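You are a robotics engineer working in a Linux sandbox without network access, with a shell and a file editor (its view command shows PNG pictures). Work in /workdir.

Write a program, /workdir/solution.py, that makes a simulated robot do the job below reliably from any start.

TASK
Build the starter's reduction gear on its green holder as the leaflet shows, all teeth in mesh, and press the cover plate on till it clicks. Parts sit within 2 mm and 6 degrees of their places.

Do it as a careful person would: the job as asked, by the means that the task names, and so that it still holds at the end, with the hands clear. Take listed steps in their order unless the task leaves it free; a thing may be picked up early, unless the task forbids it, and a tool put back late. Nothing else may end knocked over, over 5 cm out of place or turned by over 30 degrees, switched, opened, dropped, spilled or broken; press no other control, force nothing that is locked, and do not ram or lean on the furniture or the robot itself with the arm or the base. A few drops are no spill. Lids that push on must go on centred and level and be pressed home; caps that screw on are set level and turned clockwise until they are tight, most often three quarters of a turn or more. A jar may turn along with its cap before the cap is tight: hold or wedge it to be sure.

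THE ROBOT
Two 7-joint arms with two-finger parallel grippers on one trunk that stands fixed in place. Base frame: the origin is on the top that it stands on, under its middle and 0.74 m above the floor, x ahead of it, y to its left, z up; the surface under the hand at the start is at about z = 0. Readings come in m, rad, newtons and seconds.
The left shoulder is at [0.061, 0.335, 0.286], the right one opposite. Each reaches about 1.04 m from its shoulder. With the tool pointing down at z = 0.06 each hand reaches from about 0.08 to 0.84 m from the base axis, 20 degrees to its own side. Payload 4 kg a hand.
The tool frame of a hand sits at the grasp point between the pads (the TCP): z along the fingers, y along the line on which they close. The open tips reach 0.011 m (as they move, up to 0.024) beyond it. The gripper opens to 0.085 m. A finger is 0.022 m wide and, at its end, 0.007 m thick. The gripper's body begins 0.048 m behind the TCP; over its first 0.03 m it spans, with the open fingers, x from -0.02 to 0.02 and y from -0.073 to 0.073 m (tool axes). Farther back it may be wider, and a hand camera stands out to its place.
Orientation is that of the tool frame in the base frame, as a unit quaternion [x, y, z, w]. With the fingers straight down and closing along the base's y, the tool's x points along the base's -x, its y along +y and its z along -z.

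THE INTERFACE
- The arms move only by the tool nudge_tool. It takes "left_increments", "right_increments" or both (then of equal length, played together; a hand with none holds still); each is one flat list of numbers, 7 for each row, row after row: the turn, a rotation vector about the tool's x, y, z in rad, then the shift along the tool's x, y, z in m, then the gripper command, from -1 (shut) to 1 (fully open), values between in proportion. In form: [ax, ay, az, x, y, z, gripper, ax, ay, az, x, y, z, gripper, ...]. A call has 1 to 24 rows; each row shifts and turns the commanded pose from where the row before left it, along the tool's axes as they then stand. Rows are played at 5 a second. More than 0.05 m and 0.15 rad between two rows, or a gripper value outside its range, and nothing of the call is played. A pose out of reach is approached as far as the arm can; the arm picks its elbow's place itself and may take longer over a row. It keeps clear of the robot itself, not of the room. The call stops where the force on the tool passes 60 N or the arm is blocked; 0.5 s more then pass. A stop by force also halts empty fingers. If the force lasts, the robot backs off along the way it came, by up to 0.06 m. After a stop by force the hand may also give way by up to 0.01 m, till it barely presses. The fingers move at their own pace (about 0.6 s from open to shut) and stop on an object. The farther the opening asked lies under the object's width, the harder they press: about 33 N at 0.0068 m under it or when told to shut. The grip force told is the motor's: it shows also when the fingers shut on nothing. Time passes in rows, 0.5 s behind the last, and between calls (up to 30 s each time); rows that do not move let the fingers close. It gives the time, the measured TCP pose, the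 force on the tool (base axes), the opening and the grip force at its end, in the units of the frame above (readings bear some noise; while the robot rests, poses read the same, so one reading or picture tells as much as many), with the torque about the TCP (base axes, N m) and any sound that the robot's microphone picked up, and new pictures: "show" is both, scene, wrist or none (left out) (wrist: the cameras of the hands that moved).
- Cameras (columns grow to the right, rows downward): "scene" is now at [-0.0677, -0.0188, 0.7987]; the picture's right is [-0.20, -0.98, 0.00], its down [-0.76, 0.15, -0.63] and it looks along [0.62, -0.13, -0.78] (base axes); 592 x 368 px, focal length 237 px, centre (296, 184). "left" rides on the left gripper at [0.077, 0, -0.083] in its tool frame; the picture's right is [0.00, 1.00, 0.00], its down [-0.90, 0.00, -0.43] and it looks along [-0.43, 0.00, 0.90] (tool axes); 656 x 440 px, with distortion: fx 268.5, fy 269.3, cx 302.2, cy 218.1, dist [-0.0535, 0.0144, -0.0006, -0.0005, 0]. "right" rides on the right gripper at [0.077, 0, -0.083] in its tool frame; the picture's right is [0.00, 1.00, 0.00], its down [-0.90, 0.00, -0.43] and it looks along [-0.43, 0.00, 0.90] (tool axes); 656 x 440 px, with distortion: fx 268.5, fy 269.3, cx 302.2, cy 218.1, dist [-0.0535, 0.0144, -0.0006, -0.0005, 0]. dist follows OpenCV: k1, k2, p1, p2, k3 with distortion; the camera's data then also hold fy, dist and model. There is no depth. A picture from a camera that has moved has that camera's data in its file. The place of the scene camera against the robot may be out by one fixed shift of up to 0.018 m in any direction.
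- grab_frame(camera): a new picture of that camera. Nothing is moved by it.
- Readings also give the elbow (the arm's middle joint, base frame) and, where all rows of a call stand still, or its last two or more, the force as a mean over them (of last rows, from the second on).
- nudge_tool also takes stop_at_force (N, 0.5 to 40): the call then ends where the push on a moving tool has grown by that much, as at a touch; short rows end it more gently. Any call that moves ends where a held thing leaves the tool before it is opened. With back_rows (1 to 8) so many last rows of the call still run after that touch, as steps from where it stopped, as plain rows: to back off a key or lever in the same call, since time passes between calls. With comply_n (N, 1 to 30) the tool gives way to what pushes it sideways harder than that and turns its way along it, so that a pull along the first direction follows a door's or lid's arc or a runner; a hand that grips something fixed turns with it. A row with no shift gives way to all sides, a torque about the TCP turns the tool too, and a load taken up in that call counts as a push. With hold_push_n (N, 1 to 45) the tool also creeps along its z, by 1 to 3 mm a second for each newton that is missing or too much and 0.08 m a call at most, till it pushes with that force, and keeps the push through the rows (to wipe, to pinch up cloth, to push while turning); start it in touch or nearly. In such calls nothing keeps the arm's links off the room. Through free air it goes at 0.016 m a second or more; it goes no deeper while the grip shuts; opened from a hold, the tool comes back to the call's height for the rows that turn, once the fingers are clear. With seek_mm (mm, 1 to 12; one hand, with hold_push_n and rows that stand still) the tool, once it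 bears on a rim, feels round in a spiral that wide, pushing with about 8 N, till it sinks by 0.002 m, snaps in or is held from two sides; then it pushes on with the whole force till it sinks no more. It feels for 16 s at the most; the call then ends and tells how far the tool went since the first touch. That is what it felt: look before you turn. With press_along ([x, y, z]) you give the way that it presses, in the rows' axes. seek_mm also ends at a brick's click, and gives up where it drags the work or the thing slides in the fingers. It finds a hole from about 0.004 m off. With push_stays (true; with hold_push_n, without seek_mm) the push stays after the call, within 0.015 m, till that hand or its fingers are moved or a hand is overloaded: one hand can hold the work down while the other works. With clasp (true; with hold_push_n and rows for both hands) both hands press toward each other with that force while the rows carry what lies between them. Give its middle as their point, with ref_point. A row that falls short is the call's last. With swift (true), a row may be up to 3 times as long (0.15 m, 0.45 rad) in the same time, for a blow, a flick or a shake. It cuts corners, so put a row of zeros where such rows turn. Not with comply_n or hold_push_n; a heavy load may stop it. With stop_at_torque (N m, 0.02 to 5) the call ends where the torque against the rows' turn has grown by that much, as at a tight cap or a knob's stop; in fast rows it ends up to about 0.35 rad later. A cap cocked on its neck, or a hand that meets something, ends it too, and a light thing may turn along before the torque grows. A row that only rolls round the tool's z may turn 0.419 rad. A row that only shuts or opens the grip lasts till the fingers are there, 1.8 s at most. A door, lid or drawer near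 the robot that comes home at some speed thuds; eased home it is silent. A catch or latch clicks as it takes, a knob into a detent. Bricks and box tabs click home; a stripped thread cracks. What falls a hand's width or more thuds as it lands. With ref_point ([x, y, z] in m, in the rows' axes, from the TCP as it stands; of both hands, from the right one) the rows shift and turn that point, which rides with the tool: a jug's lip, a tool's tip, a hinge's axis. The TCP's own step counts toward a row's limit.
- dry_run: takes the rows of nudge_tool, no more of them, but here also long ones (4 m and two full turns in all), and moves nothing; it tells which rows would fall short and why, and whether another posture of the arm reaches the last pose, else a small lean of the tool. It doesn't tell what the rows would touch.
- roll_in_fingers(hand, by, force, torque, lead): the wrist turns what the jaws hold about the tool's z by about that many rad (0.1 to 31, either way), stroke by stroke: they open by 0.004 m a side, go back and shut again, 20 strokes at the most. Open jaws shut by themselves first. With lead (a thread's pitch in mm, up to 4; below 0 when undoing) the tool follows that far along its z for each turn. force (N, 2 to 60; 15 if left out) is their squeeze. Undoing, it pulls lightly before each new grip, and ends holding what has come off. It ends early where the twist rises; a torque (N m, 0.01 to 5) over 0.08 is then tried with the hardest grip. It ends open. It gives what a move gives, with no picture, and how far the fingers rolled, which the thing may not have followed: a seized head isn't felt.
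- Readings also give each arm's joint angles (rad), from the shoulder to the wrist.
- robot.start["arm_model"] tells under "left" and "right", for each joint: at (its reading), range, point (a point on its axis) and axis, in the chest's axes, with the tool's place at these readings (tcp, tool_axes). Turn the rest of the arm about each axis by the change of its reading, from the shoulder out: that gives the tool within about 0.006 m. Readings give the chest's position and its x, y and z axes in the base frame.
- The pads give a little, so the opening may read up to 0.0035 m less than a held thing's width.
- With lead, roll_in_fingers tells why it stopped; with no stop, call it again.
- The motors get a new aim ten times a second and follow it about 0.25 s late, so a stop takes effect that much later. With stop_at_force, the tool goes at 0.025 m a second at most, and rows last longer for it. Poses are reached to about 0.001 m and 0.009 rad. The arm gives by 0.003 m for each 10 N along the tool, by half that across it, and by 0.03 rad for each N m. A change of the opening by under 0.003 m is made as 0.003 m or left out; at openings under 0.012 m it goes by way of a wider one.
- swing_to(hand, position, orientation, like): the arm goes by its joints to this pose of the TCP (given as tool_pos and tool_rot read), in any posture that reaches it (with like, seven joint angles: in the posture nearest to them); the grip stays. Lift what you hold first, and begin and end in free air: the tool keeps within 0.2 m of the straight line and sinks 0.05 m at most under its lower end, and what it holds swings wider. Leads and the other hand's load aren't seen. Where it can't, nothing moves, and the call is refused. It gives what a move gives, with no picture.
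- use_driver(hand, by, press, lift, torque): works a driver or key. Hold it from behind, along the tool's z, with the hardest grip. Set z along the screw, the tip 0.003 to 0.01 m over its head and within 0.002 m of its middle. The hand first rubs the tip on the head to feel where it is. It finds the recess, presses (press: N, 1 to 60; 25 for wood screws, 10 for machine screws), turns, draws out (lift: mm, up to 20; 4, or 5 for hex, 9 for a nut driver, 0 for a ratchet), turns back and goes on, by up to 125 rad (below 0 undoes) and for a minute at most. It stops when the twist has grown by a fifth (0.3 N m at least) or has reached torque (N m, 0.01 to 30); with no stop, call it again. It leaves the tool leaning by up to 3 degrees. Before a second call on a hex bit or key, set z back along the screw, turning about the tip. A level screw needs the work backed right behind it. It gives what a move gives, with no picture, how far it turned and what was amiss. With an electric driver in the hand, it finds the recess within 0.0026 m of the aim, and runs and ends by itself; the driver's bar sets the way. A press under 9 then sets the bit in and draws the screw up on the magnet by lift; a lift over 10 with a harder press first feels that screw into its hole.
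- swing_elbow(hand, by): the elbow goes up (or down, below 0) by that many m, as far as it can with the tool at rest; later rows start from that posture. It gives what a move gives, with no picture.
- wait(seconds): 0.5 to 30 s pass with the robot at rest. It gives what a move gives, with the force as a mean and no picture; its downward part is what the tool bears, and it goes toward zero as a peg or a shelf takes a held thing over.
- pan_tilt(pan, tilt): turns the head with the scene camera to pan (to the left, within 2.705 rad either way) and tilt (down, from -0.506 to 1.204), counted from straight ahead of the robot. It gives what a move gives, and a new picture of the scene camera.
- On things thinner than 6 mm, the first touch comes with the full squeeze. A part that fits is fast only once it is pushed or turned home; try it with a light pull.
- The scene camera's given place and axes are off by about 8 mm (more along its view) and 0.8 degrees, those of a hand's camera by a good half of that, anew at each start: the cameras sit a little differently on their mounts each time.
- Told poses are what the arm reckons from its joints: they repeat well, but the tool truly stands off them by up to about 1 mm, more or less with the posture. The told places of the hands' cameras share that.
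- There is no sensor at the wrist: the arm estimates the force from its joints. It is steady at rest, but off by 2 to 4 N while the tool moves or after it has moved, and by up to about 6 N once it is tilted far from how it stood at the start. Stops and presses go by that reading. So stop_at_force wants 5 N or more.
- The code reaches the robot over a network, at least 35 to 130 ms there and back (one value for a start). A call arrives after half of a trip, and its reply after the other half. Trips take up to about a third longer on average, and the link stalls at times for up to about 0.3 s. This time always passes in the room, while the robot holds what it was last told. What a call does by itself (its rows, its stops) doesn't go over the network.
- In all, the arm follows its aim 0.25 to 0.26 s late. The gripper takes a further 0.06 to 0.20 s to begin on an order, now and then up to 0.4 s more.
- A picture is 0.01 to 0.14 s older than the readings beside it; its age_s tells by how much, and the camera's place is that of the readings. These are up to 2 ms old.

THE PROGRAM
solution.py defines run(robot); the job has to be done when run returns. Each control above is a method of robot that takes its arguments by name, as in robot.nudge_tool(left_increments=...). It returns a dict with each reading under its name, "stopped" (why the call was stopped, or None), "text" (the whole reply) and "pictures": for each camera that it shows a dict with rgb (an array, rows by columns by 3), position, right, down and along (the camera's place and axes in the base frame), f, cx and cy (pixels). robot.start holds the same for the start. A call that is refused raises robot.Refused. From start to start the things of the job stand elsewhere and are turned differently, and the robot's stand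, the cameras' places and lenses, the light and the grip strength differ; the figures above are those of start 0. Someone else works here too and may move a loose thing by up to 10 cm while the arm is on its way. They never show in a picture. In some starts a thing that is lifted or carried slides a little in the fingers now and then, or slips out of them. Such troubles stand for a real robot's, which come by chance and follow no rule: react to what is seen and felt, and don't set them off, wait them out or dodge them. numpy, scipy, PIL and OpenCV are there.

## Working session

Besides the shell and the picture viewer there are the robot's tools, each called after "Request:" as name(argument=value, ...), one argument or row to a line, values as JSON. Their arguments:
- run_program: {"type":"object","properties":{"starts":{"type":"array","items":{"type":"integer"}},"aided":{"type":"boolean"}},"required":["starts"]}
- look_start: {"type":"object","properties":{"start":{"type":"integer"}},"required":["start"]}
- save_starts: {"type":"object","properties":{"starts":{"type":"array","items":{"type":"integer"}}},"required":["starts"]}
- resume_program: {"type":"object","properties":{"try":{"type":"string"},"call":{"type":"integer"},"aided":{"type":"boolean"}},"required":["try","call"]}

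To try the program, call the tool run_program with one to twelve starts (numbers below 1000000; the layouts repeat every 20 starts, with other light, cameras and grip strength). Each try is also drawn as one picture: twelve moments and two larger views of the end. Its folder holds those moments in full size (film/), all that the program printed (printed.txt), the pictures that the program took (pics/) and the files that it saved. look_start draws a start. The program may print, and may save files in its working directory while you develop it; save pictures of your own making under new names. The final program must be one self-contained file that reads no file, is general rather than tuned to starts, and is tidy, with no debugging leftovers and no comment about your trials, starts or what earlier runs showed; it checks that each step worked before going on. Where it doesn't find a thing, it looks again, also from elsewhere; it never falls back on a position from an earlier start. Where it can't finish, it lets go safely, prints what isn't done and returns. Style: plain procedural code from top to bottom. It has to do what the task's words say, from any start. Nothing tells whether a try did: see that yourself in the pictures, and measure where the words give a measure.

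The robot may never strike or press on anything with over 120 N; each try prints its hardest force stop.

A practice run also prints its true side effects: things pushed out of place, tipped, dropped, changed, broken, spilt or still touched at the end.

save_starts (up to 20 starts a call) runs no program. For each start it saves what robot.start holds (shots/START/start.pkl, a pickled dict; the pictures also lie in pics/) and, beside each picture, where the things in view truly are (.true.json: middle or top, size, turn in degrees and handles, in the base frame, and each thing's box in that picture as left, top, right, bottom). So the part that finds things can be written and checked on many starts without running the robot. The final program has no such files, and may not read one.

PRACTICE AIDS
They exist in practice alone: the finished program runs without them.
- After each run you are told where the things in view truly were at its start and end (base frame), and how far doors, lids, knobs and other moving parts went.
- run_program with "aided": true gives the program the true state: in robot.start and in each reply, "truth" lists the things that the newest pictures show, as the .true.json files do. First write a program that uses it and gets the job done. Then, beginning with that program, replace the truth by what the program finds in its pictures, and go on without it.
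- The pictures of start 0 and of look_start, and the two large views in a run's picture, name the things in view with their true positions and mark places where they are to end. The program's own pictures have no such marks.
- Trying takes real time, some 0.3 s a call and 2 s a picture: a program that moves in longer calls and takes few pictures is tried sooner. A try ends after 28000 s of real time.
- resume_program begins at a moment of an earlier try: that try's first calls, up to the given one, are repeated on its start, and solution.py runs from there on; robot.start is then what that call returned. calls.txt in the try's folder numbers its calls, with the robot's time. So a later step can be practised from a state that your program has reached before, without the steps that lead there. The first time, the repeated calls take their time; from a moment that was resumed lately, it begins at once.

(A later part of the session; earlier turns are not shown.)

```bash
cd /workdir && cat lib.py t25.py t27.py dev/log.py dev/ongear.py dev/resume.py rs.sh build.sh sub.py; ls; nproc
```

```text
import glob,json,pickle,sys,time
for _f in sorted(glob.glob('/workdir/src/[0-9]*.py')): exec(compile(open(_f).read(),_f,'exec'))
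from PIL import Image
np.set_printoptions(suppress=True,precision=2,linewidth=170)
def save(ims,cols=3,name='/workdir/pics/s.png'):
    h=max(i.shape[0] for i in ims); w=max(i.shape[1] for i in ims); S=np.zeros((h*((len(ims)+cols-1)//cols),w*cols,3),np.uint8)
    for i,im in enumerate(ims):
        if im.ndim==2: im=np.repeat(im[...,None],3,2)
        S[(i//cols)*h:(i//cols)*h+im.shape[0],(i%cols)*w:(i%cols)*w+im.shape[1]]=np.clip(im,0,255)
    Image.fromarray(S).save(name)
def overlay(v,E,n=300,col=(255,0,0),margin=8,text=''):
    uv=project(v,E[:,:3]); c=(uv.max(0)+uv.min(0))/2
    half=(uv.max(0)-uv.min(0)).max()/2+margin; z=n/(2*half)
    im=cv2.warpAffine(v['rgb'],np.array([[z,0,(half-c[0])*z],[0,z,(half-c[1])*z]]),(n,n),flags=cv2.INTER_CUBIC)
    im=(255*(im/255.)**0.75).astype(np.uint8)
    if col:
        for q in (uv+half-c)*z: cv2.circle(im,(int(q[0]*16),int(q[1]*16)),14,col,-1,cv2.LINE_AA,4)
    cv2.putText(im,text,(2,12),0,0.4,(255,255,0),1)
    return im
def start_views(s):
    state.update(reply=pickle.load(open(f'/workdir/shots/{s}/start.pkl','rb')),mount={})
    return [picture(c) for c in ('scene','left','right')]

def load_survey(s,run=None):
    f=sorted(glob.glob(f'/workdir/runs/{run or "*"}_start{s}/survey.pkl'))[-1]
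    d=pickle.load(open(f,'rb')); state.update(d)
    for v in d['views']: v['tones']=cv2.GaussianBlur(16*np.sqrt(v['rgb'].astype(np.float32)+8),(0,0),0.6)
    d['views'][:]=[tinted(v) for v in d['views']]
    state['holder']=np.mean(list(d['holder seen by'].values()),axis=0)
    th={}
    for v in d['views']:
        t=v.get('truth') or []
        if isinstance(t,dict): t=[x for l in t.values() for x in (l['things'] if isinstance(l,dict) else l)]
        for x in t: th[(x['name'],tuple(np.round(np.array(x['centre'])[:2]*100)))]=x
    return d['views'],list(th.values())
def mosaic(V,c=(280,0),half=480,z=0,cell=1.5):
    ims,ws=[],[]
    for v in V:
        im,w,P=overhead(v,c,half,z,cell); ims.append(im); ws.append(w)
    ims=np.array(ims); ws=np.array(ws)**6
    m=(ims*ws[...,None]).sum(0)/(ws.sum(0)[...,None]+1e-12)
    return np.clip(m**2/256-8,0,255)[::-1,::-1].astype(np.uint8).copy()
def run_dir(r): return (glob.glob(f'/workdir/runs/{r}') or sorted(glob.glob(f'/workdir/runs/{r}*')))[-1]
def load_views(r,pick=None):
    V=pickle.load(open(run_dir(r)+'/views.pkl','rb'))
    return V
def full(v):
    v=dict(v); v['rgb']=cv2.imdecode(v['png'],1)
    v['tones']=cv2.GaussianBlur(16*np.sqrt(v['rgb'].astype(np.float32)+8),(0,0),0.6)
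    state['held']=v['held'] and {'form':FORMS[v['held'][0]],'place':v['held'][1]}
    return tinted(masked(v))
def load_state(r,n=None):
    state['may lie']=set(PARTS)
    f=sorted(glob.glob(run_dir(r)+'/state*.pkl'))
    f=f[0] if n is None else [x for x in f if int(x[-8:-4])<=n][-1]
    d=pickle.load(open(f,'rb')); un=lambda t:dict(t,form=FORMS[t['form']])
    state.update(d); state.update(loose=[un(t) for t in d['loose']],built=[un(t) for t in d['built']],held=d['held'] and un(d['held']))
def truths(v):
    t=v.get('truth') or []
    if isinstance(t,dict): t=[x for l in t.values() for x in (l['things'] if isinstance(l,dict) else l)]
    return t
def fmt(q): return '('+' '.join(f'{x:.1f}' for x in q[:3])+' | '+' '.join(f'{x:.3f}' for x in q[3:])+')'
from lib import *
import re
KEY={'case':'gear case','carrier':'planet carrier','damper':'gear damper','ring':'ring gear','bush':'planet bush','planet':'planet gear','sun':'sun gear','cover':'cover plate'}
def drops():
    for r in sorted(glob.glob('runs/031_*')):
        r=r[5:]; V=None
        for l in open(f'runs/{r}/log.txt'):
            if 'DROP' in l:
                kind=l.split()[3]; ref,aft=(eval(x) for x in re.search(r'ref (\[.*?\]) aft (\[.*?\])',l).groups())
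                V=V or {v['n']:v for v in load_views(r)}; load_state(r,aft[-1])
                yield r,kind,[full(V[n]) for n in ref],[full(V[n]) for n in aft]
if __name__=='__main__':
    ims=[]
    for r,kind,ref,aft in drops():
        if r[9:] in('1','18','19'): continue
        o=lambda v:overhead(v,state['holder'],56,88,0.56)[0]
        a,b=o(ref[0]),o(aft[0])
        im=np.clip((b**2/256-8)/255,0,1)**0.75*255; im=im.astype(np.uint8).copy(); cv2.putText(im,r[9:]+' '+kind,(2,12),0,0.45,(255,255,0),1)
        ims+=[im,np.linalg.norm(a-b,axis=2)*3]
    save(ims,8)
from lib import *
D=pickle.load(open('drops.pkl','rb'))
ims=[]
for i,d in enumerate(D):
    if i>17: print(i,d['run'],d['kind'],d['truth'] and (d['truth']['centre'],d['truth']['tilt'],d['truth']['yaw']))
    if i in (1,10,14,7,19,5):
        c=np.array(d['truth']['centre'])*1000; E=np.array([c+[a,b,0] for a in(-17,17) for b in (-17,17)])
        for v in d['aft']: ims.append(overlay(full(v),E,240,None,2,f"{i}"))
save(ims,6)


import pickle,time,sys,traceback
np.set_printoptions(suppress=True,precision=2,linewidth=200)
LOG=open('log.txt','w'); VIEWS=[]; CALLS=[0]; LAST=['']; T0=time.time()
def log(*a): print(f"[{CALLS[0]} {state['reply'].get('time',0):.0f}s]",*a,file=LOG,flush=True)
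def fmt(q): return '('+' '.join(f'{x:.1f}' for x in q[:3])+' | '+' '.join(f'{x:.3f}' for x in q[3:])+')'
class Counted:
    def __init__(s,r): s.r=r; s.start=r.start; s.Refused=r.Refused
    def __getattr__(s,n):
        f=getattr(s.r,n)
        def g(**k):
            CALLS[0]+=1
            r=f(**k)
            if n in('swing_elbow','swing_to'): print(CALLS[0],'ELBOW',n,k['hand'],np.array(state['reply'][k['hand']+'_joint angles']),np.array(r[k['hand']+'_joint angles']),1000*(np.array(r[k['hand']+'_tool_pos'])-state['reply'][k['hand']+'_tool_pos']),r['stopped'],r['time']-state['reply']['time'],file=JL,flush=True)
            if n=='dry_run' and 'every row is in reach' not in r['text']:
                t=r['text'].replace('\n',' '); t=t[t.find('(row')+1:][:40]
                if t!=LAST[0]: log('DRY',r['text'][:170].replace('\n',' '))
                LAST[0]=t
            return r
        return g
def wrap(name,after):
    f=globals()[name]
    def g(*a,**k):
        r=f(*a,**k); after(r,*a,**k); return r
    globals()[name]=g
JL=open('joints.txt','w')
def a_play(r,hand,path,**o):
    m=measured(hand); e=m-path[-1]; rp=state['reply']
    print(CALLS[0],hand[0],sys._getframe(3).f_code.co_name,fmt(m),np.array(rp[hand+'_joint angles']),np.array(rp[hand+'_elbow']),file=JL,flush=True)
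    if r or o.get('hold_push_n') or o.get('stop_at_force') or np.abs(e)[:3].max()>2.5 or np.abs(e)[3:].max()>0.03:
        log('  ',sys._getframe(2).f_code.co_name,sys._getframe(3).f_code.co_name,hand[0],fmt(m),'e',fmt(e),'F',rp[hand+'_ft_force'],'w %.1f'%opening(hand),{k:v for k,v in o.items() if k not in('show','press_along')},(r or '')[11:90],rp.get('heard',''))
    elif rp.get('heard'): log('  HEARD',rp['heard'])
wrap('play',a_play)
def a_picture(v,c):
    if c=='scene': return
    v['truth']=state['reply'].get('truth'); v['n']=CALLS[0]
    d={k:x for k,x in v.items() if k not in('tones','tints','clear','past_fingers','rgb')}
    d.update(png=cv2.imencode('.png',v['rgb'])[1],who=[sys._getframe(i).f_code.co_name for i in range(2,6)],held=state.get('held') and (FORMS.index(next(f for f in FORMS if f is state['held']['form'])) if 0 else [f is state['held']['form'] for f in FORMS].index(True),state['held']['place']),built=len(state['built']))
    VIEWS.append(d)
wrap('picture',a_picture)
def name(t): return t['form']['kind']+('' if t['form'] is STANDING[t['form']['kind']] else '-blank' if t['form'] is BLANK_DAMPER else '-lying')
def snap():
    ix=lambda t:dict(t,form=[f is t['form'] for f in FORMS].index(True))
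    d={k:v for k,v in state.items() if k not in('robot','reply','loose','built','held')}
    d.update(loose=[ix(t) for t in state['loose']],built=[ix(t) for t in state['built']],held=state['held'] and ix(state['held']),calls=CALLS[0])
    pickle.dump(d,open(f'state{CALLS[0]:04d}.pkl','wb'))
def a_stock(r):
    log('STOCK',state['holder seen by'],state.get('block'),state['leaflet']); log('  ',' '.join(f"{name(t)}({t['place'][0]:.0f},{t['place'][1]:.0f}){t['sure']:.2f}" for t in state['loose'])); snap()
wrap('take_stock',a_stock)
wrap('revisit',lambda r,t,v:log(' revisit',name(t),fmt(t['place']),'->',r and (name(r),fmt(r['place']),round(r['sure'],2))))
wrap('choose_grasp',lambda r,t:log(' choose',name(t),r and (r['hand'],fmt(r['pose']),r['detour'],r['width'],r['open'])))
wrap('refine',lambda r,sh,V,p:sys._getframe(2).f_code.co_name=='grasp' and log('  refine',len(V),fmt(r[0]-p),round(r[1],2)))
wrap('grasp',lambda r,p,t,a:log(' grasp',r,'w %.1f'%opening(p['hand']),state['held'] and fmt(state['held']['place'])))
def a_gear(v,h):
    if not v: return log(' gear NO VIEW')
    k=missing()[0]; _,_,w,seen=find_edges(v,placed(MARKS[k],homes(h,k)[0]),2); _,_,w2,_=find_edges(dict(v,tones=v['tones']/4),placed(MARKS[k],homes(h,k)[0]),2)
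    nx=''
    if len(missing())>1:
        state['built'].append({'form':STANDING[k]}); k2=missing()[0]; _,_,w3,s3=find_edges(dict(v,tones=v['tones']/4),placed(MARKS[k2],homes(h,k2)[0]),2); state['built'].pop(); nx='absent %s %.2f'%(k2,4*np.median(w3[s3]))
    log(' gear',state['play'],'pin %.3f'%state['pin'],k,'mark %.2f seen %.2f'%(4*np.median(w2[seen]),seen.mean()),nx)
wrap('see_gear',a_gear)
wrap('insert',lambda r,h,k,q:log(' insert',r,fmt(measured(h)-q)))
wrap('put_down',lambda r,h:log(' PUT DOWN'))
wrap('look_about',lambda r,h,k,s:log(' ABOUT',fmt(s),' '.join(f"{name(t)}({t['place'][0]:.0f},{t['place'][1]:.0f}){t['sure']:.2f}" for t in state['loose'] if t['form']['kind']==k)))
wrap('press_home',lambda r,h,k:log(' press',r))
def a_build(r,k): log('BUILT',k,r,'real %.0f'%(time.time()-T0)); snap()
wrap('build_in',a_build)
_run=run
def run(robot):
    try: _run(Counted(robot))
    except Exception: log(traceback.format_exc()); raise
    finally: pickle.dump(VIEWS,open('views.pkl','wb'))

import glob as _g
KEY={'case':'gear case','carrier':'planet carrier','damper':'gear damper','ring':'ring gear','bush':'planet bush','planet':'planet gear','sun':'sun gear','cover':'cover plate'}
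STAGE={0:('planet',0),10:('bush',0),11:('damper',0),13:('planet',1),15:('bush',1),16:('damper',1),19:('cover',0),2:('sun',0),6:('ring',0),18:('carrier',0),1:('case',0),8:('planet',2)}
def which_start():
    me=state['robot'].start
    for f in _g.glob('/workdir/shots/*/start.pkl'):
        d=pickle.load(open(f,'rb'))
        if np.allclose(d['left_tool_pos']+d['right_tool_pos'],me['left_tool_pos']+me['right_tool_pos'],atol=5e-4): return int(f.split('/')[-2])
def _truth(v,kind):
    t=v.get('truth') or []
    if isinstance(t,dict): t=[x for l in t.values() for x in (l['things'] if isinstance(l,dict) else l)]
    return [x for x in t if x['name']==KEY[kind] and np.linalg.norm(np.array(x['centre'][:2])*1000-state['holder'][:2])<75 and x['centre'][2]>0.04]
def reference(hand,poses): return [look(hand,q) for q in poses]
def afterwards(hand,poses): return [look(hand,q) for q in poses]
_build_in=build_in
def build_in(kind):
    s=which_start(); rng=np.random.default_rng(s)
    if (kind,built(kind))!=STAGE.get(s): return _build_in(kind)
    on=0; drops=0
    for k in range(14):
        h0=state['at work']; state['width'][h0]=OPEN; y=middle_yaw(h0,state['holder'])-SIDE[h0]*0.8
        poses=[camera_over(state['holder'][:2]-polar(b,y+t),z,y+t) for b,t,z in ((28,0,150),(75,0,150),(55,SIDE[h0]*1.6,150))]
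        ref=reference(h0,poses)
        plan=fetch(kind)
        if not plan: continue
        hand=plan['hand']
        if plan['detour']: put_down(hand); continue
        relation=frame(state['held']['place'])@frame(state['held']['form']['origin'])
        q=min((wound(hand,place_of(frame(home)@np.linalg.inv(relation))) for home in homes(hand,kind)),key=lambda q:strain(hand,q))
        off=polar(rng.uniform(4,28),rng.uniform(0,TURN))
        if kind=='damper': off=off+0.4*(state['holder'][:2]-q[:2])
        q=q+pose(*off,0,rng.uniform(-0.3,0.3))
        if not go(hand,aloft(q)) or not holds(hand):
            withdraw(hand,OPEN); look_about(hand,kind,state['aim'][hand]); continue
        withdraw(hand,plan['width']+6); drops+=1
        take_turn(h0); state['width'][h0]=OPEN
        aft=afterwards(h0,poses)
        before,after=_truth(ref[0],kind),_truth(aft[0],kind)
        log('DROP',kind,off,'ref',[v and v['n'] for v in ref],'aft',[v and v['n'] for v in aft],len(before),[(x['centre'],x['tilt']) for x in after]); snap()
        if len(after)>len(before): on+=1
        else: look_about(h0,kind,state['holder'])
        if on>=PARTS[kind]['count']-built(kind) or drops>=5: break
    return False

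def _resume(robot):
    import glob
    d=pickle.load(open(open('/workdir/resume.txt').read().strip(),'rb')); un=lambda t:dict(t,form=FORMS[t['form']])
    begin(robot); CALLS[0]=d['calls']
    d.pop('axis',0); state.update(d); state.update(loose=[un(t) for t in d['loose']],built=[un(t) for t in d['built']],held=d['held'] and un(d['held']))
    finish()
_run=_resume
#!/bin/bash
# rs.sh RUN CALL [hooks]: build for resuming
ls /workdir/runs/$1*/state$(printf %04d $2).pkl > /workdir/resume.txt && cat /workdir/resume.txt && shift 2 && /workdir/build.sh log resume "$@"
#!/bin/bash
cd /workdir
cat src/[0-9]*.py > solution.py
for f in "$@"; do cat dev/$f.py >> solution.py; done
python -c "import ast;ast.parse(open('solution.py').read())" && wc -l solution.py
def sub(f,a,b,n=1):
    import glob
    f=glob.glob('/workdir/src/'+f+'*')[0] if '/' not in f else '/workdir/'+f
    s=open(f).read(); assert s.count(a)==n,(f,a,s.count(a)); open(f,'w').write(s.replace(a,b))
ba.py
base0.py
build.sh
cal0.pkl
cal1_0.02.pkl
cal1_1e-06.pkl
cs.py
dev
drops.pkl
dv.py
ed1.py
ex
lay.py
lg.sh
lib.py
m1.py
m2.py
m3.py
m4.py
m5.py
m6.py
m7.py
mk.sh
mod.py
off.py
pics
pr.sh
resume.txt
rs.sh
runs
sheet.py
shots
solution.py
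src
src_029
start0
stop.txt
sub.py
t1.py
t10.py
t11.py
t12.py
t13.py
t14.py
t15.py
t16.py
t17.py
t18.py
t2.py
t20.py
t21.py
t22.py
t23.py
t24.py
t25.py
t26.py
t27.py
t3.py
t4.py
t5.py
t6.py
t7.py
t8.py
t9.py
tab.py
xb.py
xv.py
2
```

```bash
cd /workdir && ./build.sh log && python t25.py
```

```text
1398 solution.py
```

View /workdir/pics/s.png

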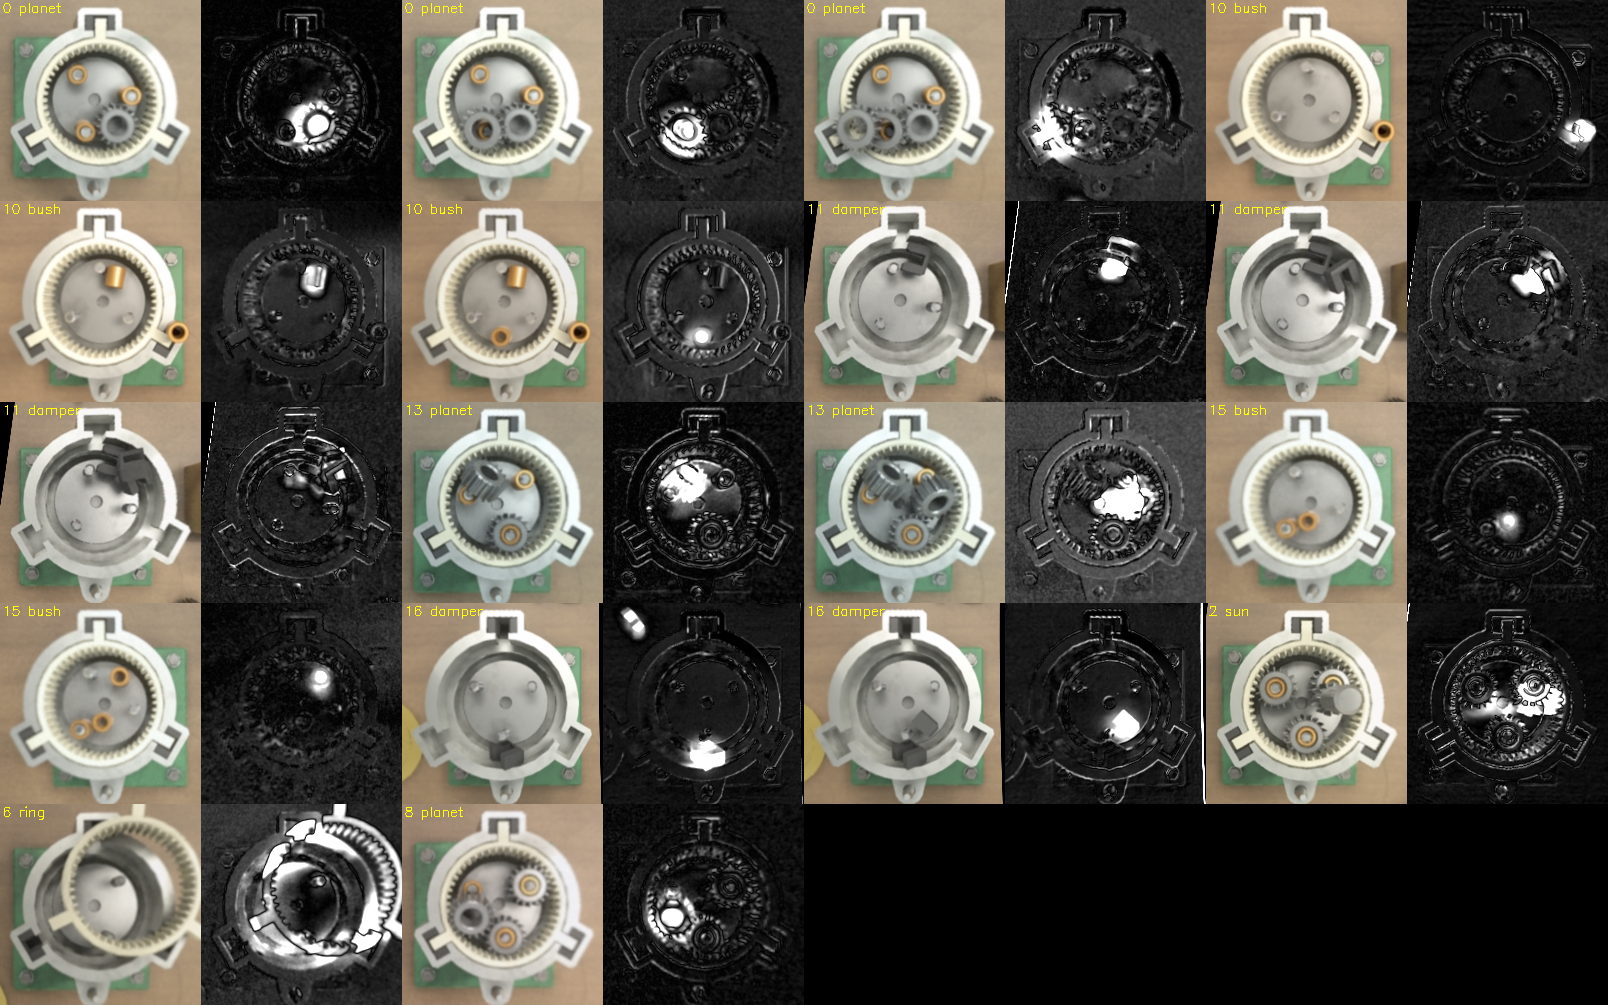

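Request:
run_program(
  starts=[23,24,25,27,29,32,34,37,21,38,28,39],
  aided=true,
)

```text
start 23: the program ran to its end; ended at 806 s after 476 calls; force stops 0; side effects: none; picture: runs/032_start23/film.png
truly, at the start (base frame, m): gear case middle [0.263, 0.201, 0.022], turned -47.0 degrees; planet carrier middle [0.485, 0.06, 0.04], turned 80.0 degrees; ring gear middle [0.28, 0.367, 0.007], turned -83.0 degrees; sun gear middle [0.473, 0.227, 0.08], turned -82.0 degrees; planet gear middle [0.263, -0.073, 0.006], turned 106.0 degrees; gear damper middle [0.266, -0.167, 0.007], turned 96.0 degrees; planet bush middle [0.432, 0.096, 0.006], turned 92.0 degrees; planet gear middle [0.382, 0.107, 0.006], turned 179.0 degrees; planet bush middle [0.474, -0.09, 0.006], turned -41.0 degrees; planet gear middle [0.26, 0.021, 0.006], turned -136.0 degrees; cover plate middle [0.397, -0.195, 0.007], turned 132.0 degrees; wooden shaft block middle [0.467, 0.266, 0.032], turned -82.0 degrees; gear leaflet middle [0.632, 0.041, 0.133], turned -90.0 degrees; end cover middle [0.462, 0.485, 0.024], turned -100.0 degrees; blue regulator middle [0.352, 0.47, 0.01], turned -102.0 degrees; terminal cap middle [0.257, 0.45, 0.008], turned -90.0 degrees
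truly, at the end (base frame, m): gear case middle [0.364, 0.01, 0.07], turned -90.0 degrees; planet carrier middle [0.357, 0.01, 0.051], turned 88.0 degrees; ring gear middle [0.352, 0.01, 0.085], turned -90.0 degrees; sun gear middle [0.358, 0.01, 0.094], turned -77.0 degrees; gear damper middle [0.378, 0.047, 0.085], turned -119.0 degrees; gear damper middle [0.379, -0.027, 0.085], turned 120.0 degrees; gear damper middle [0.314, 0.01, 0.085], turned -180.0 degrees; cover plate middle [0.357, 0.01, 0.099], turned 131.0 degrees; bearing sleeve middle [0.277, 0.675, 0.005], turned -90.0 degrees; large bearing middle [0.347, 0.675, 0.006], turned -90.0 degrees; small bearing middle [0.352, 0.61, 0.004], turned -90.0 degrees; brush box middle [0.35, 0.538, 0.01], turned -75.0 degrees; terminal bush middle [0.297, 0.49, 0.012], turned -90.0 degrees; orange t-shirt middle [0.342, -0.895, 0.002], its own corners (two of the hem, then the upper outer ends) [[0.103, -1.269, 0.002], [0.6, -1.256, 0.002], [0.699, -0.703, 0.001], [-0.025, -0.722, 0.001]], the middle of its top edge [0.333, -0.582, 0.002], 100% lying open; terminal cap middle [0.257, 0.45, 0.008], turned -90.0 degrees; blue regulator middle [0.352, 0.47, 0.01], turned -102.0 degrees
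The gear is built and its cover clicked on.

start 24: the program ran to its end; ended at 739 s after 445 calls; force stops 0; side effects: none; picture: runs/032_start24/film.png
truly, at the start (base frame, m): gear case middle [0.196, 0.156, 0.022], turned 41.0 degrees; planet carrier middle [0.454, 0.368, 0.04], turned -97.0 degrees; ring gear middle [0.36, 0.345, 0.007], turned 3.0 degrees; sun gear middle [0.424, 0.178, 0.08], turned -117.0 degrees; gear damper middle [0.353, -0.222, 0.007], turned -108.0 degrees; planet gear middle [0.309, -0.213, 0.006], turned 59.0 degrees; planet bush middle [0.274, -0.165, 0.006], turned 66.0 degrees; planet gear middle [0.522, -0.268, 0.006], turned 51.0 degrees; gear damper middle [0.354, -0.132, 0.007], turned -139.0 degrees; planet gear middle [0.262, -0.068, 0.006], turned 58.0 degrees; cover plate middle [0.446, -0.079, 0.007], turned 60.0 degrees; wooden shaft block middle [0.442, 0.213, 0.032], turned -117.0 degrees; gear leaflet middle [0.631, 0.06, 0.133], turned -90.0 degrees
truly, at the end (base frame, m): gear case middle [0.364, 0.06, 0.07], turned -90.0 degrees; planet carrier middle [0.357, 0.06, 0.051], turned -88.0 degrees; ring gear middle [0.36, 0.056, 0.085], turned 31.0 degrees; sun gear middle [0.357, 0.06, 0.094], turned -114.0 degrees; gear damper middle [0.379, 0.023, 0.085], turned -60.0 degrees; gear damper middle [0.378, 0.097, 0.085], turned -120.0 degrees; gear damper middle [0.314, 0.06, 0.085], turned -180.0 degrees; cover plate middle [0.357, 0.06, 0.099], turned 61.0 degrees; bearing sleeve middle [0.277, 0.725, 0.005], turned -90.0 degrees; large bearing middle [0.347, 0.725, 0.006], turned -90.0 degrees; small bearing middle [0.352, 0.66, 0.004], turned -90.0 degrees; terminal bush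 middle [0.297, 0.54, 0.012], turned -90.0 degrees; brush box middle [0.35, 0.588, 0.01], turned -75.0 degrees; orange t-shirt middle [0.342, -0.845, 0.002], its own corners (two of the hem, then the upper outer ends) [[0.103, -1.218, 0.002], [0.6, -1.205, 0.002], [0.699, -0.653, 0.001], [-0.025, -0.672, 0.001]], the middle of its top edge [0.334, -0.531, 0.002], 100% lying open; blue regulator middle [0.352, 0.521, 0.01], turned -102.0 degrees; small rectifier middle [0.464, 0.677, 0.01], turned -80.0 degrees
The gear is built and its cover clicked on.

start 25: the program ran to its end; ended at 941 s after 557 calls; force stops 0; side effects: none; picture: runs/032_start25/film.png
truly, at the start (base frame, m): gear case middle [0.198, 0.124, 0.022], turned 0.0 degrees; planet carrier middle [0.333, 0.14, 0.04], turned -177.0 degrees; ring gear middle [0.205, 0.311, 0.007], turned -29.0 degrees; sun gear middle [0.424, 0.183, 0.08], turned -99.0 degrees; gear damper middle [0.226, -0.116, 0.007], turned -77.0 degrees; gear damper middle [0.439, 0.028, 0.007], turned -120.0 degrees; planet bush middle [0.27, -0.117, 0.006], turned 5.0 degrees; planet gear middle [0.395, -0.222, 0.006], turned -58.0 degrees; gear damper middle [0.328, -0.13, 0.007], turned -154.0 degrees; planet bush middle [0.227, -0.228, 0.006], turned 7.0 degrees; planet gear middle [0.315, -0.085, 0.006], turned -19.0 degrees; cover plate middle [0.22, -0.351, 0.007], turned 165.0 degrees; wooden shaft block middle [0.43, 0.223, 0.032], turned -99.0 degrees; gear leaflet middle [0.581, 0.01, 0.133], turned -90.0 degrees; end cover middle [0.412, 0.485, 0.024], turned -100.0 degrees; blue regulator middle [0.302, 0.47, 0.01], turned -102.0 degrees
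truly, at the end (base frame, m): gear case middle [0.314, 0.01, 0.07], turned -90.0 degrees; ring gear middle [0.302, 0.01, 0.085], turned -90.0 degrees; sun gear middle [0.307, 0.01, 0.094], turned -104.0 degrees; gear damper middle [0.329, -0.027, 0.085], turned -60.0 degrees; gear damper middle [0.328, 0.048, 0.085], turned -120.0 degrees; planet gear middle [0.292, 0.021, 0.083], turned -66.0 degrees; gear damper middle [0.264, 0.01, 0.085], turned -180.0 degrees; cover plate middle [0.307, 0.01, 0.099], turned 164.0 degrees; bearing sleeve middle [0.227, 0.675, 0.005], turned -90.0 degrees; large bearing middle [0.297, 0.675, 0.006], turned -90.0 degrees; small bearing middle [0.302, 0.61, 0.004], turned -90.0 degrees; brush box middle [0.3, 0.538, 0.01], turned -75.0 degrees; terminal bush middle [0.247, 0.49, 0.012], turned -90.0 degrees; orange t-shirt middle [0.292, -0.895, 0.002], its own corners (two of the hem, then the upper outer ends) [[0.053, -1.269, 0.002], [0.55, -1.256, 0.002], [0.649, -0.703, 0.001], [-0.075, -0.722, 0.001]], the middle of its top edge [0.283, -0.582, 0.002], 100% lying open; small rectifier middle [0.414, 0.627, 0.01], turned -80.0 degrees; blue regulator middle [0.302, 0.47, 0.01], turned -102.0 degrees
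The gear is built and its cover clicked on.

start 27: the program ran to its end; ended at 1097 s after 479 calls; force stops 0; side effects: none; picture: runs/032_start27/film.png
truly, at the start (base frame, m): gear case middle [0.302, 0.065, 0.022], turned 95.0 degrees; planet carrier middle [0.176, 0.064, 0.04], turned -45.0 degrees; ring gear middle [0.201, 0.184, 0.007], turned 171.0 degrees; sun gear middle [0.417, 0.105, 0.08], turned -90.0 degrees; gear damper middle [0.438, -0.195, 0.007], turned 33.0 degrees; planet bush middle [0.399, 0.039, 0.006], turned 158.0 degrees; planet gear middle [0.107, -0.114, 0.006], turned 57.0 degrees; planet gear middle [0.502, -0.34, 0.006], turned 43.0 degrees; gear damper middle [0.311, -0.203, 0.007], turned 110.0 degrees; planet gear middle [0.193, -0.127, 0.006], turned -177.0 degrees; cover plate middle [0.372, -0.279, 0.007], turned -97.0 degrees; gear leaflet middle [0.577, -0.055, 0.133], turned -90.0 degrees; wooden shaft block middle [0.417, 0.145, 0.032], turned -90.0 degrees; end cover middle [0.412, 0.385, 0.024], turned -100.0 degrees
truly, at the end (base frame, m): gear case middle [0.314, -0.09, 0.07], turned -90.0 degrees; planet carrier middle [0.086, -0.088, 0.018], turned -99.0 degrees; ring gear middle [0.201, 0.184, 0.007], turned 171.0 degrees; sun gear middle [0.417, 0.105, 0.08], turned -90.0 degrees; planet gear middle [0.107, -0.114, 0.006], turned 57.0 degrees; planet gear middle [0.502, -0.34, 0.006], turned 43.0 degrees; planet bush middle [0.184, -0.36, 0.006], turned -40.0 degrees; planet gear middle [0.193, -0.127, 0.006], turned -177.0 degrees; cover plate middle [0.372, -0.279, 0.007], turned -97.0 degrees; bearing sleeve middle [0.227, 0.575, 0.005], turned -90.0 degrees; large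 bearing middle [0.297, 0.575, 0.006], turned -90.0 degrees; housing nut middle [0.195, 0.515, 0.006], turned -90.0 degrees; housing nut middle [0.242, 0.52, 0.006], turned -90.0 degrees; drive end housing middle [0.247, 0.927, 0.05], turned -82.0 degrees; housing nut middle [0.199, 0.47, 0.006], turned -90.0 degrees; small bearing middle [0.302, 0.51, 0.004], turned -90.0 degrees
Not done, still to be built in: carrier, damper, damper, damper, ring, bush, bush, bush, planet, planet, planet, sun, cover

start 29: the program ran to its end; ended at 815 s after 460 calls; force stops 0; side effects: none; picture: runs/032_start29/film.png
truly, at the start (base frame, m): gear case middle [0.135, 0.025, 0.022], turned 172.0 degrees; planet carrier middle [0.368, 0.278, 0.043], turned -132.0 degrees; ring gear middle [0.172, 0.255, 0.007], turned -99.0 degrees; sun gear middle [0.337, 0.169, 0.08], turned -97.0 degrees; gear damper middle [0.471, 0.12, 0.007], turned 107.0 degrees; planet bush middle [0.422, 0.125, 0.006], turned -70.0 degrees; planet gear middle [0.264, -0.202, 0.006], turned 70.0 degrees; gear damper middle [0.492, 0.067, 0.007], turned -41.0 degrees; planet gear middle [0.414, 0.083, 0.006], turned 58.0 degrees; gear damper middle [0.372, 0.063, 0.007], turned 9.0 degrees; planet bush middle [0.261, -0.158, 0.006], turned -29.0 degrees; planet gear middle [0.228, -0.254, 0.006], turned -142.0 degrees; cover plate middle [0.401, -0.218, 0.007], turned 21.0 degrees; wooden shaft block middle [0.341, 0.209, 0.032], turned -97.0 degrees; gear leaflet middle [0.626, -0.036, 0.133], turned -89.0 degrees; end cover middle [0.462, 0.435, 0.024], turned -100.0 degrees
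truly, at the end (base frame, m): gear case middle [0.364, -0.04, 0.07], turned -90.0 degrees; planet carrier middle [0.357, -0.04, 0.051], turned -148.0 degrees; ring gear middle [0.352, -0.04, 0.085], turned -90.0 degrees; sun gear middle [0.356, -0.04, 0.094], turned -97.0 degrees; gear damper middle [0.379, -0.003, 0.085], turned 60.0 degrees; planet bush middle [0.365, -0.023, 0.083], turned -72.0 degrees; planet gear middle [0.338, -0.04, 0.083], turned 71.0 degrees; gear damper middle [0.378, -0.077, 0.085], turned -60.0 degrees; planet bush middle [0.338, -0.04, 0.083], turned 133.0 degrees; planet gear middle [0.367, -0.056, 0.083], turned 64.0 degrees; gear damper middle [0.314, -0.04, 0.085], turned 0.0 degrees; planet bush middle [0.367, -0.056, 0.083], turned -32.0 degrees; planet gear middle [0.365, -0.023, 0.083], turned -138.0 degrees; cover plate middle [0.357, -0.04, 0.099], turned 22.0 degrees; bearing sleeve middle [0.277, 0.625, 0.005], turned -90.0 degrees; large bearing middle [0.347, 0.625, 0.006], turned -90.0 degrees
The gear is built and its cover clicked on.

start 32: the program ran to its end; ended at 772 s after 489 calls; force stops 0; side effects: none; picture: runs/032_start32/film.png
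truly, at the start (base frame, m): gear case middle [0.11, -0.013, 0.022], turned -178.0 degrees; planet carrier middle [0.058, 0.128, 0.04], turned 115.0 degrees; ring gear middle [0.215, 0.251, 0.007], turned -40.0 degrees; sun gear middle [0.383, 0.193, 0.08], turned -91.0 degrees; planet bush middle [0.378, -0.046, 0.006], turned -119.0 degrees; planet gear middle [0.33, 0.07, 0.006], turned -26.0 degrees; gear damper middle [0.33, -0.287, 0.007], turned 136.0 degrees; planet gear middle [0.161, -0.213, 0.006], turned 0.0 degrees; gear damper middle [0.231, -0.283, 0.007], turned 48.0 degrees; planet bush middle [0.292, -0.341, 0.006], turned 128.0 degrees; planet gear middle [0.17, -0.347, 0.006], turned 44.0 degrees; cover plate middle [0.309, -0.187, 0.007], turned -53.0 degrees; gear leaflet middle [0.531, 0.029, 0.133], turned -89.0 degrees; wooden shaft block middle [0.384, 0.232, 0.032], turned -91.0 degrees
truly, at the end (base frame, m): gear case middle [0.264, -0.04, 0.07], turned -90.0 degrees; planet carrier middle [0.256, -0.04, 0.051], turned 86.0 degrees; ring gear middle [0.251, -0.04, 0.085], turned -90.0 degrees; sun gear middle [0.256, -0.04, 0.094], turned -93.0 degrees; gear damper middle [0.278, -0.077, 0.085], turned 120.0 degrees; gear damper middle [0.278, -0.003, 0.085], turned -120.0 degrees; gear damper middle [0.213, -0.04, 0.085], turned -1.0 degrees; cover plate middle [0.257, -0.04, 0.099], turned -51.0 degrees; large bearing middle [0.247, 0.625, 0.006], turned -90.0 degrees; small bearing middle [0.252, 0.56, 0.004], turned -90.0 degrees; brush box middle [0.25, 0.488, 0.01], turned -75.0 degrees; small rectifier middle [0.364, 0.577, 0.01], turned -80.0 degrees; drive end housing middle [0.197, 0.977, 0.05], turned -82.0 degrees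; orange t-shirt middle [0.242, -0.945, 0.002], its own corners (two of the hem, then the upper outer ends) [[0.003, -1.319, 0.002], [0.5, -1.306, 0.002], [0.599, -0.753, 0.001], [-0.125, -0.772, 0.001]], the middle of its top edge [0.233, -0.632, 0.002], 100% lying open; terminal bush middle [0.197, 0.44, 0.012], turned -90.0 degrees; small rotor middle [0.362, 0.95, 0.072], turned -90.0 degrees
The gear is built and its cover clicked on.

start 34: the program ran to its end; ended at 828 s after 488 calls; force stops 0; side effects: none; picture: runs/032_start34/film.png
truly, at the start (base frame, m): gear case middle [0.365, 0.177, 0.022], turned -81.0 degrees; planet carrier middle [0.299, 0.065, 0.04], turned -138.0 degrees; ring gear middle [0.387, 0.34, 0.007], turned -145.0 degrees; sun gear middle [0.486, 0.157, 0.08], turned -87.0 degrees; gear damper middle [0.498, -0.069, 0.007], turned 88.0 degrees; planet gear middle [0.226, -0.048, 0.006], turned 102.0 degrees; gear damper middle [0.265, -0.162, 0.007], turned 173.0 degrees; planet gear middle [0.447, -0.18, 0.006], turned 138.0 degrees; gear damper middle [0.239, -0.011, 0.007], turned -112.0 degrees; planet gear middle [0.226, -0.187, 0.006], turned -144.0 degrees; cover plate middle [0.436, -0.285, 0.007], turned 163.0 degrees; wooden shaft block middle [0.483, 0.196, 0.032], turned -87.0 degrees; gear leaflet middle [0.631, 0.01, 0.133], turned -90.0 degrees; end cover middle [0.462, 0.485, 0.024], turned -100.0 degrees
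truly, at the end (base frame, m): gear case middle [0.364, 0.01, 0.07], turned -90.0 degrees; planet carrier middle [0.356, 0.01, 0.051], turned -147.0 degrees; ring gear middle [0.359, 0.015, 0.085], turned 150.0 degrees; sun gear middle [0.356, 0.01, 0.094], turned -87.0 degrees; gear damper middle [0.378, 0.048, 0.085], turned 60.0 degrees; planet bush middle [0.367, -0.005, 0.083], turned 30.0 degrees; planet gear middle [0.337, 0.01, 0.083], turned 129.0 degrees; gear damper middle [0.314, 0.011, 0.085], turned 180.0 degrees; planet bush middle [0.365, 0.027, 0.083], turned -119.0 degrees; planet gear middle [0.365, 0.027, 0.083], turned 146.0 degrees; gear damper middle [0.378, -0.027, 0.085], turned 120.0 degrees; planet bush middle [0.337, 0.01, 0.083], turned -7.0 degrees; planet gear middle [0.367, -0.005, 0.083], turned -159.0 degrees; cover plate middle [0.357, 0.01, 0.099], turned 163.0 degrees; bearing sleeve middle [0.277, 0.675, 0.005], turned -90.0 degrees; housing nut middle [0.245, 0.615, 0.006], turned -90.0 degrees
The gear is built and its cover clicked on.

start 37: the program ran to its end; ended at 810 s after 490 calls; force stops 0; side effects: none; picture: runs/032_start37/film.png
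truly, at the start (base frame, m): gear case middle [0.296, 0.196, 0.022], turned -54.0 degrees; planet carrier middle [0.292, 0.113, 0.018], turned -122.0 degrees; ring gear middle [0.191, 0.044, 0.007], turned -8.0 degrees; sun gear middle [0.425, 0.262, 0.08], turned -100.0 degrees; gear damper middle [0.215, -0.072, 0.007], turned 158.0 degrees; planet bush middle [0.301, -0.337, 0.006], turned -143.0 degrees; planet gear middle [0.445, -0.184, 0.006], turned 22.0 degrees; gear damper middle [0.426, -0.234, 0.007], turned 41.0 degrees; planet bush middle [0.348, -0.097, 0.006], turned 18.0 degrees; planet gear middle [0.356, -0.162, 0.006], turned -149.0 degrees; gear damper middle [0.296, -0.165, 0.007], turned -137.0 degrees; planet bush middle [0.249, -0.069, 0.006], turned -19.0 degrees; planet gear middle [0.216, -0.282, 0.006], turned 75.0 degrees; cover plate middle [0.155, -0.195, 0.007], turned -20.0 degrees; gear leaflet middle [0.631, 0.01, 0.133], turned -90.0 degrees; wooden shaft block middle [0.432, 0.301, 0.032], turned -100.0 degrees
truly, at the end (base frame, m): gear case middle [0.364, 0.011, 0.07], turned -90.0 degrees; planet carrier middle [0.357, 0.011, 0.051], turned -93.0 degrees; ring gear middle [0.36, 0.006, 0.085], turned 31.0 degrees; sun gear middle [0.357, 0.011, 0.094], turned -100.0 degrees; gear damper middle [0.314, 0.01, 0.085], turned -180.0 degrees; gear damper middle [0.379, -0.026, 0.085], turned 120.0 degrees; gear damper middle [0.378, 0.048, 0.085], turned -120.0 degrees; cover plate middle [0.357, 0.011, 0.099], turned -21.0 degrees; housing nut middle [0.245, 0.615, 0.006], turned -90.0 degrees; housing nut middle [0.292, 0.62, 0.006], turned -90.0 degrees; housing nut middle [0.249, 0.57, 0.006], turned -90.0 degrees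; large bearing middle [0.347, 0.675, 0.006], turned -90.0 degrees; housing nut middle [0.297, 0.575, 0.006], turned -90.0 degrees; small bearing middle [0.352, 0.61, 0.004], turned -90.0 degrees; terminal nut middle [0.247, 0.505, 0.005], turned -90.0 degrees; brush box middle [0.35, 0.538, 0.01], turned -75.0 degrees
The gear is built and its cover clicked on.

start 21: the program ran to its end; ended at 1419 s after 782 calls; force stops 0; side effects: alt bush was pushed out of place; picture: runs/032_start21/film.png
truly, at the start (base frame, m): gear case middle [0.18, 0.183, 0.022], turned 150.0 degrees; planet carrier middle [0.212, -0.004, 0.04], turned 59.0 degrees; ring gear middle [0.321, 0.269, 0.007], turned -98.0 degrees; sun gear middle [0.462, 0.16, 0.08], turned -91.0 degrees; gear damper middle [0.339, 0.166, 0.007], turned 83.0 degrees; planet bush middle [0.309, 0.092, 0.006], turned 163.0 degrees; planet gear middle [0.227, -0.251, 0.006], turned 38.0 degrees; gear damper middle [0.477, -0.059, 0.007], turned -94.0 degrees; planet bush middle [0.289, -0.289, 0.006], turned 58.0 degrees; planet gear middle [0.356, -0.137, 0.006], turned 19.0 degrees; gear damper middle [0.226, -0.085, 0.007], turned -13.0 degrees; planet bush middle [0.455, -0.231, 0.006], turned 30.0 degrees; planet gear middle [0.311, -0.202, 0.006], turned -24.0 degrees; cover plate middle [0.409, -0.37, 0.007], turned 88.0 degrees; gear leaflet middle [0.619, -0.024, 0.133], turned -94.0 degrees; wooden shaft block middle [0.462, 0.2, 0.032], turned -91.0 degrees
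truly, at the end (base frame, m): gear case middle [0.364, -0.04, 0.07], turned -90.0 degrees; planet carrier middle [0.357, -0.039, 0.051], turned 34.0 degrees; ring gear middle [0.352, -0.039, 0.085], turned -90.0 degrees; sun gear middle [0.461, 0.158, 0.08], turned -90.0 degrees; planet gear middle [0.347, -0.024, 0.083], turned 43.0 degrees; planet gear middle [0.375, -0.038, 0.083], turned 23.0 degrees; planet gear middle [0.313, 0.611, 0.006], turned 51.0 degrees; cover plate middle [0.409, -0.37, 0.007], turned 88.0 degrees; bearing sleeve middle [0.277, 0.625, 0.005], turned -90.0 degrees; large bearing middle [0.347, 0.626, 0.006], turned -90.0 degrees; housing nut middle [0.249, 0.52, 0.006], turned -90.0 degrees; small bearing middle [0.352, 0.56, 0.004], turned -90.0 degrees; terminal nut middle [0.247, 0.455, 0.005], turned -90.0 degrees; terminal bush middle [0.313, 0.473, 0.012], turned -143.0 degrees; brush box middle [0.35, 0.488, 0.01], turned -75.0 degrees; orange t-shirt middle [0.342, -0.945, 0.002], its own corners (two of the hem, then the upper outer ends) [[0.103, -1.319, 0.002], [0.6, -1.306, 0.002], [0.699, -0.753, 0.001], [-0.025, -0.772, 0.001]], the middle of its top edge [0.333, -0.632, 0.002], 100% lying open
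Not done, still to be built in: planet, sun, cover

start 38: the program ran to its end; ended at 702 s after 405 calls; force stops 0; side effects: none; picture: runs/032_start38/film.png
truly, at the start (base frame, m): gear case middle [0.404, 0.206, 0.022], turned 167.0 degrees; planet carrier middle [0.34, 0.434, 0.04], turned 177.0 degrees; ring gear middle [0.613, 0.242, 0.007], turned 40.0 degrees; sun gear middle [0.498, 0.1, 0.08], turned -127.0 degrees; gear damper middle [0.248, 0.208, 0.007], turned -83.0 degrees; planet gear middle [0.292, -0.078, 0.006], turned -142.0 degrees; gear damper middle [0.215, 0.151, 0.007], turned -74.0 degrees; planet bush middle [0.197, -0.171, 0.006], turned 9.0 degrees; planet gear middle [0.226, -0.104, 0.006], turned 180.0 degrees; gear damper middle [0.122, -0.181, 0.007], turned 14.0 degrees; planet bush middle [0.189, 0.184, 0.006], turned -11.0 degrees; planet gear middle [0.406, -0.003, 0.006], turned -55.0 degrees; cover plate middle [-0.025, 0.182, 0.007], turned -122.0 degrees; gear leaflet middle [0.487, -0.119, 0.133], turned -134.0 degrees; wooden shaft block middle [0.522, 0.132, 0.032], turned -127.0 degrees; terminal cap middle [0.535, 0.455, 0.008], turned -135.0 degrees
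truly, at the end (base frame, m): gear case middle [0.3, 0.068, 0.07], turned -135.0 degrees; planet carrier middle [0.295, 0.073, 0.051], turned 171.0 degrees; ring gear middle [0.3, 0.074, 0.085], turned 105.0 degrees; gear damper middle [0.265, 0.104, 0.085], turned -45.0 degrees; planet gear middle [0.28, 0.084, 0.083], turned -148.0 degrees; gear damper middle [0.283, 0.031, 0.085], turned -105.0 degrees; planet bush middle [0.312, 0.08, 0.083], turned 6.0 degrees; planet gear middle [0.312, 0.08, 0.083], turned 174.0 degrees; gear damper middle [0.336, 0.084, 0.085], turned 15.0 degrees; planet bush middle [0.28, 0.084, 0.083], turned -11.0 degrees; cover plate middle [0.295, 0.073, 0.099], turned -122.0 degrees; terminal bush middle [0.592, 0.455, 0.012], turned -135.0 degrees; blue regulator middle [0.617, 0.402, 0.01], turned -147.0 degrees; brush box middle [0.664, 0.451, 0.01], turned -120.0 degrees; gear leaflet middle [0.487, -0.119, 0.133], turned -134.0 degrees; bearing sleeve middle [0.709, 0.599, 0.005], turned -135.0 degrees
The gear is built and its cover clicked on.

start 28: the program ran to its end; ended at 795 s after 516 calls; force stops 0; side effects: none; picture: runs/032_start28/film.png
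truly, at the start (base frame, m): gear case middle [0.242, 0.154, 0.022], turned -129.0 degrees; planet carrier middle [0.422, 0.016, 0.018], turned -169.0 degrees; ring gear middle [0.177, 0.32, 0.007], turned -126.0 degrees; sun gear middle [0.427, 0.241, 0.08], turned -81.0 degrees; gear damper middle [0.464, -0.296, 0.007], turned 173.0 degrees; planet bush middle [0.399, -0.102, 0.006], turned 150.0 degrees; planet gear middle [0.172, -0.163, 0.006], turned -97.0 degrees; gear damper middle [0.407, 0.087, 0.007], turned 109.0 degrees; planet bush middle [0.243, -0.095, 0.006], turned 74.0 degrees; planet gear middle [0.208, -0.211, 0.006], turned -163.0 degrees; gear damper middle [0.328, -0.353, 0.007], turned -144.0 degrees; planet bush middle [0.382, -0.239, 0.006], turned 155.0 degrees; planet gear middle [0.322, -0.1, 0.006], turned 152.0 degrees; cover plate middle [0.133, -0.069, 0.007], turned -11.0 degrees; gear leaflet middle [0.581, 0.01, 0.133], turned -90.0 degrees; wooden shaft block middle [0.42, 0.28, 0.032], turned -81.0 degrees
truly, at the end (base frame, m): gear case middle [0.314, 0.01, 0.07], turned -90.0 degrees; ring gear middle [0.31, 0.014, 0.085], turned 150.0 degrees; sun gear middle [0.307, 0.01, 0.094], turned -80.0 degrees; gear damper middle [0.328, -0.027, 0.085], turned 120.0 degrees; gear damper middle [0.264, 0.01, 0.085], turned 179.0 degrees; gear damper middle [0.328, 0.047, 0.085], turned -119.0 degrees; cover plate middle [0.307, 0.01, 0.099], turned -11.0 degrees; bearing sleeve middle [0.227, 0.675, 0.005], turned -90.0 degrees; large bearing middle [0.297, 0.675, 0.006], turned -90.0 degrees; small bearing middle [0.302, 0.61, 0.004], turned -90.0 degrees; brush box middle [0.3, 0.538, 0.01], turned -75.0 degrees; terminal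 bush middle [0.247, 0.49, 0.012], turned -90.0 degrees; orange t-shirt middle [0.292, -0.895, 0.002], its own corners (two of the hem, then the upper outer ends) [[0.053, -1.268, 0.002], [0.55, -1.255, 0.002], [0.649, -0.703, 0.001], [-0.075, -0.722, 0.001]], the middle of its top edge [0.284, -0.581, 0.002], 100% lying open; terminal cap middle [0.207, 0.45, 0.008], turned -90.0 degrees; small rectifier middle [0.414, 0.627, 0.01], turned -80.0 degrees; blue regulator middle [0.302, 0.471, 0.01], turned -102.0 degrees
The gear is built and its cover clicked on.

start 39: the program ran to its end; ended at 768 s after 457 calls; force stops 0; side effects: none; picture: runs/032_start39/film.png
truly, at the start (base frame, m): gear case middle [0.242, 0.164, 0.022], turned -30.0 degrees; planet carrier middle [0.467, 0.132, 0.04], turned 39.0 degrees; ring gear middle [0.265, 0.312, 0.007], turned 15.0 degrees; sun gear middle [0.444, 0.221, 0.08], turned -84.0 degrees; gear damper middle [0.386, 0.12, 0.007], turned 160.0 degrees; planet bush middle [0.382, -0.319, 0.006], turned 104.0 degrees; planet gear middle [0.267, -0.081, 0.006], turned 101.0 degrees; gear damper middle [0.316, -0.104, 0.007], turned -140.0 degrees; planet bush middle [0.474, -0.042, 0.006], turned -114.0 degrees; planet gear middle [0.108, -0.034, 0.006], turned -121.0 degrees; gear damper middle [0.395, -0.217, 0.007], turned 127.0 degrees; planet bush middle [0.309, -0.152, 0.006], turned -74.0 degrees; planet gear middle [0.215, -0.021, 0.006], turned 68.0 degrees; cover plate middle [0.43, -0.128, 0.007], turned 146.0 degrees; gear leaflet middle [0.631, 0.01, 0.133], turned -90.0 degrees; wooden shaft block middle [0.439, 0.261, 0.032], turned -84.0 degrees
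truly, at the end (base frame, m): gear case middle [0.364, 0.01, 0.07], turned -89.0 degrees; ring gear middle [0.36, 0.005, 0.085], turned 31.0 degrees; sun gear middle [0.357, 0.01, 0.094], turned -78.0 degrees; gear damper middle [0.314, 0.009, 0.085], turned 180.0 degrees; gear damper middle [0.379, -0.027, 0.085], turned 121.0 degrees; gear damper middle [0.378, 0.047, 0.085], turned 61.0 degrees; cover plate middle [0.357, 0.01, 0.099], turned 145.0 degrees; bearing sleeve middle [0.277, 0.675, 0.005], turned -90.0 degrees; large bearing middle [0.347, 0.675, 0.006], turned -90.0 degrees; small bearing middle [0.352, 0.61, 0.004], turned -90.0 degrees; brush box middle [0.35, 0.538, 0.01], turned -75.0 degrees; terminal bush middle [0.297, 0.49, 0.012], turned -90.0 degrees; orange t-shirt middle [0.342, -0.895, 0.002], its own corners (two of the hem, then the upper outer ends) [[0.103, -1.268, 0.002], [0.6, -1.255, 0.002], [0.699, -0.703, 0.001], [-0.025, -0.722, 0.001]], the middle of its top edge [0.334, -0.581, 0.002], 100% lying open; blue regulator middle [0.352, 0.471, 0.01], turned -102.0 degrees; small rectifier middle [0.464, 0.627, 0.01], turned -80.0 degrees; end cover middle [0.462, 0.485, 0.024], turned -100.0 degrees
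The gear is built and its cover clicked on.
```

```bash
cd /workdir && cat lg.sh && W=190 ./lg.sh runs/032_start27 0 200 | head -70
```

```text
#!/bin/bash
# lg.sh RUN FROM TO [pattern to drop]
awk -v a=${2:-0} -v b=${3:-99999} '{n=substr($1,2)+0; if(n>=a&&n<=b)print}' /workdir/runs/$1/log.txt | grep -v "${4:-zzzz}" | sed "s/np.float64//; s/ -\?0.000 -\?0.000)/)/g; s/{'stop_at_force': \([0-9]*\)}/sf\1/; s/row [0-9]* (\(left\|right\) hand)://; s/the force on the tool changed by as much.*/TOUCH/; s/ [0-9]*s\] */] /; s/'//g" | cut -c1-${W:-190}awk: fatal: cannot open file `/workdir/runs/runs/032_start27/log.txt' for reading: No such file or directory
```

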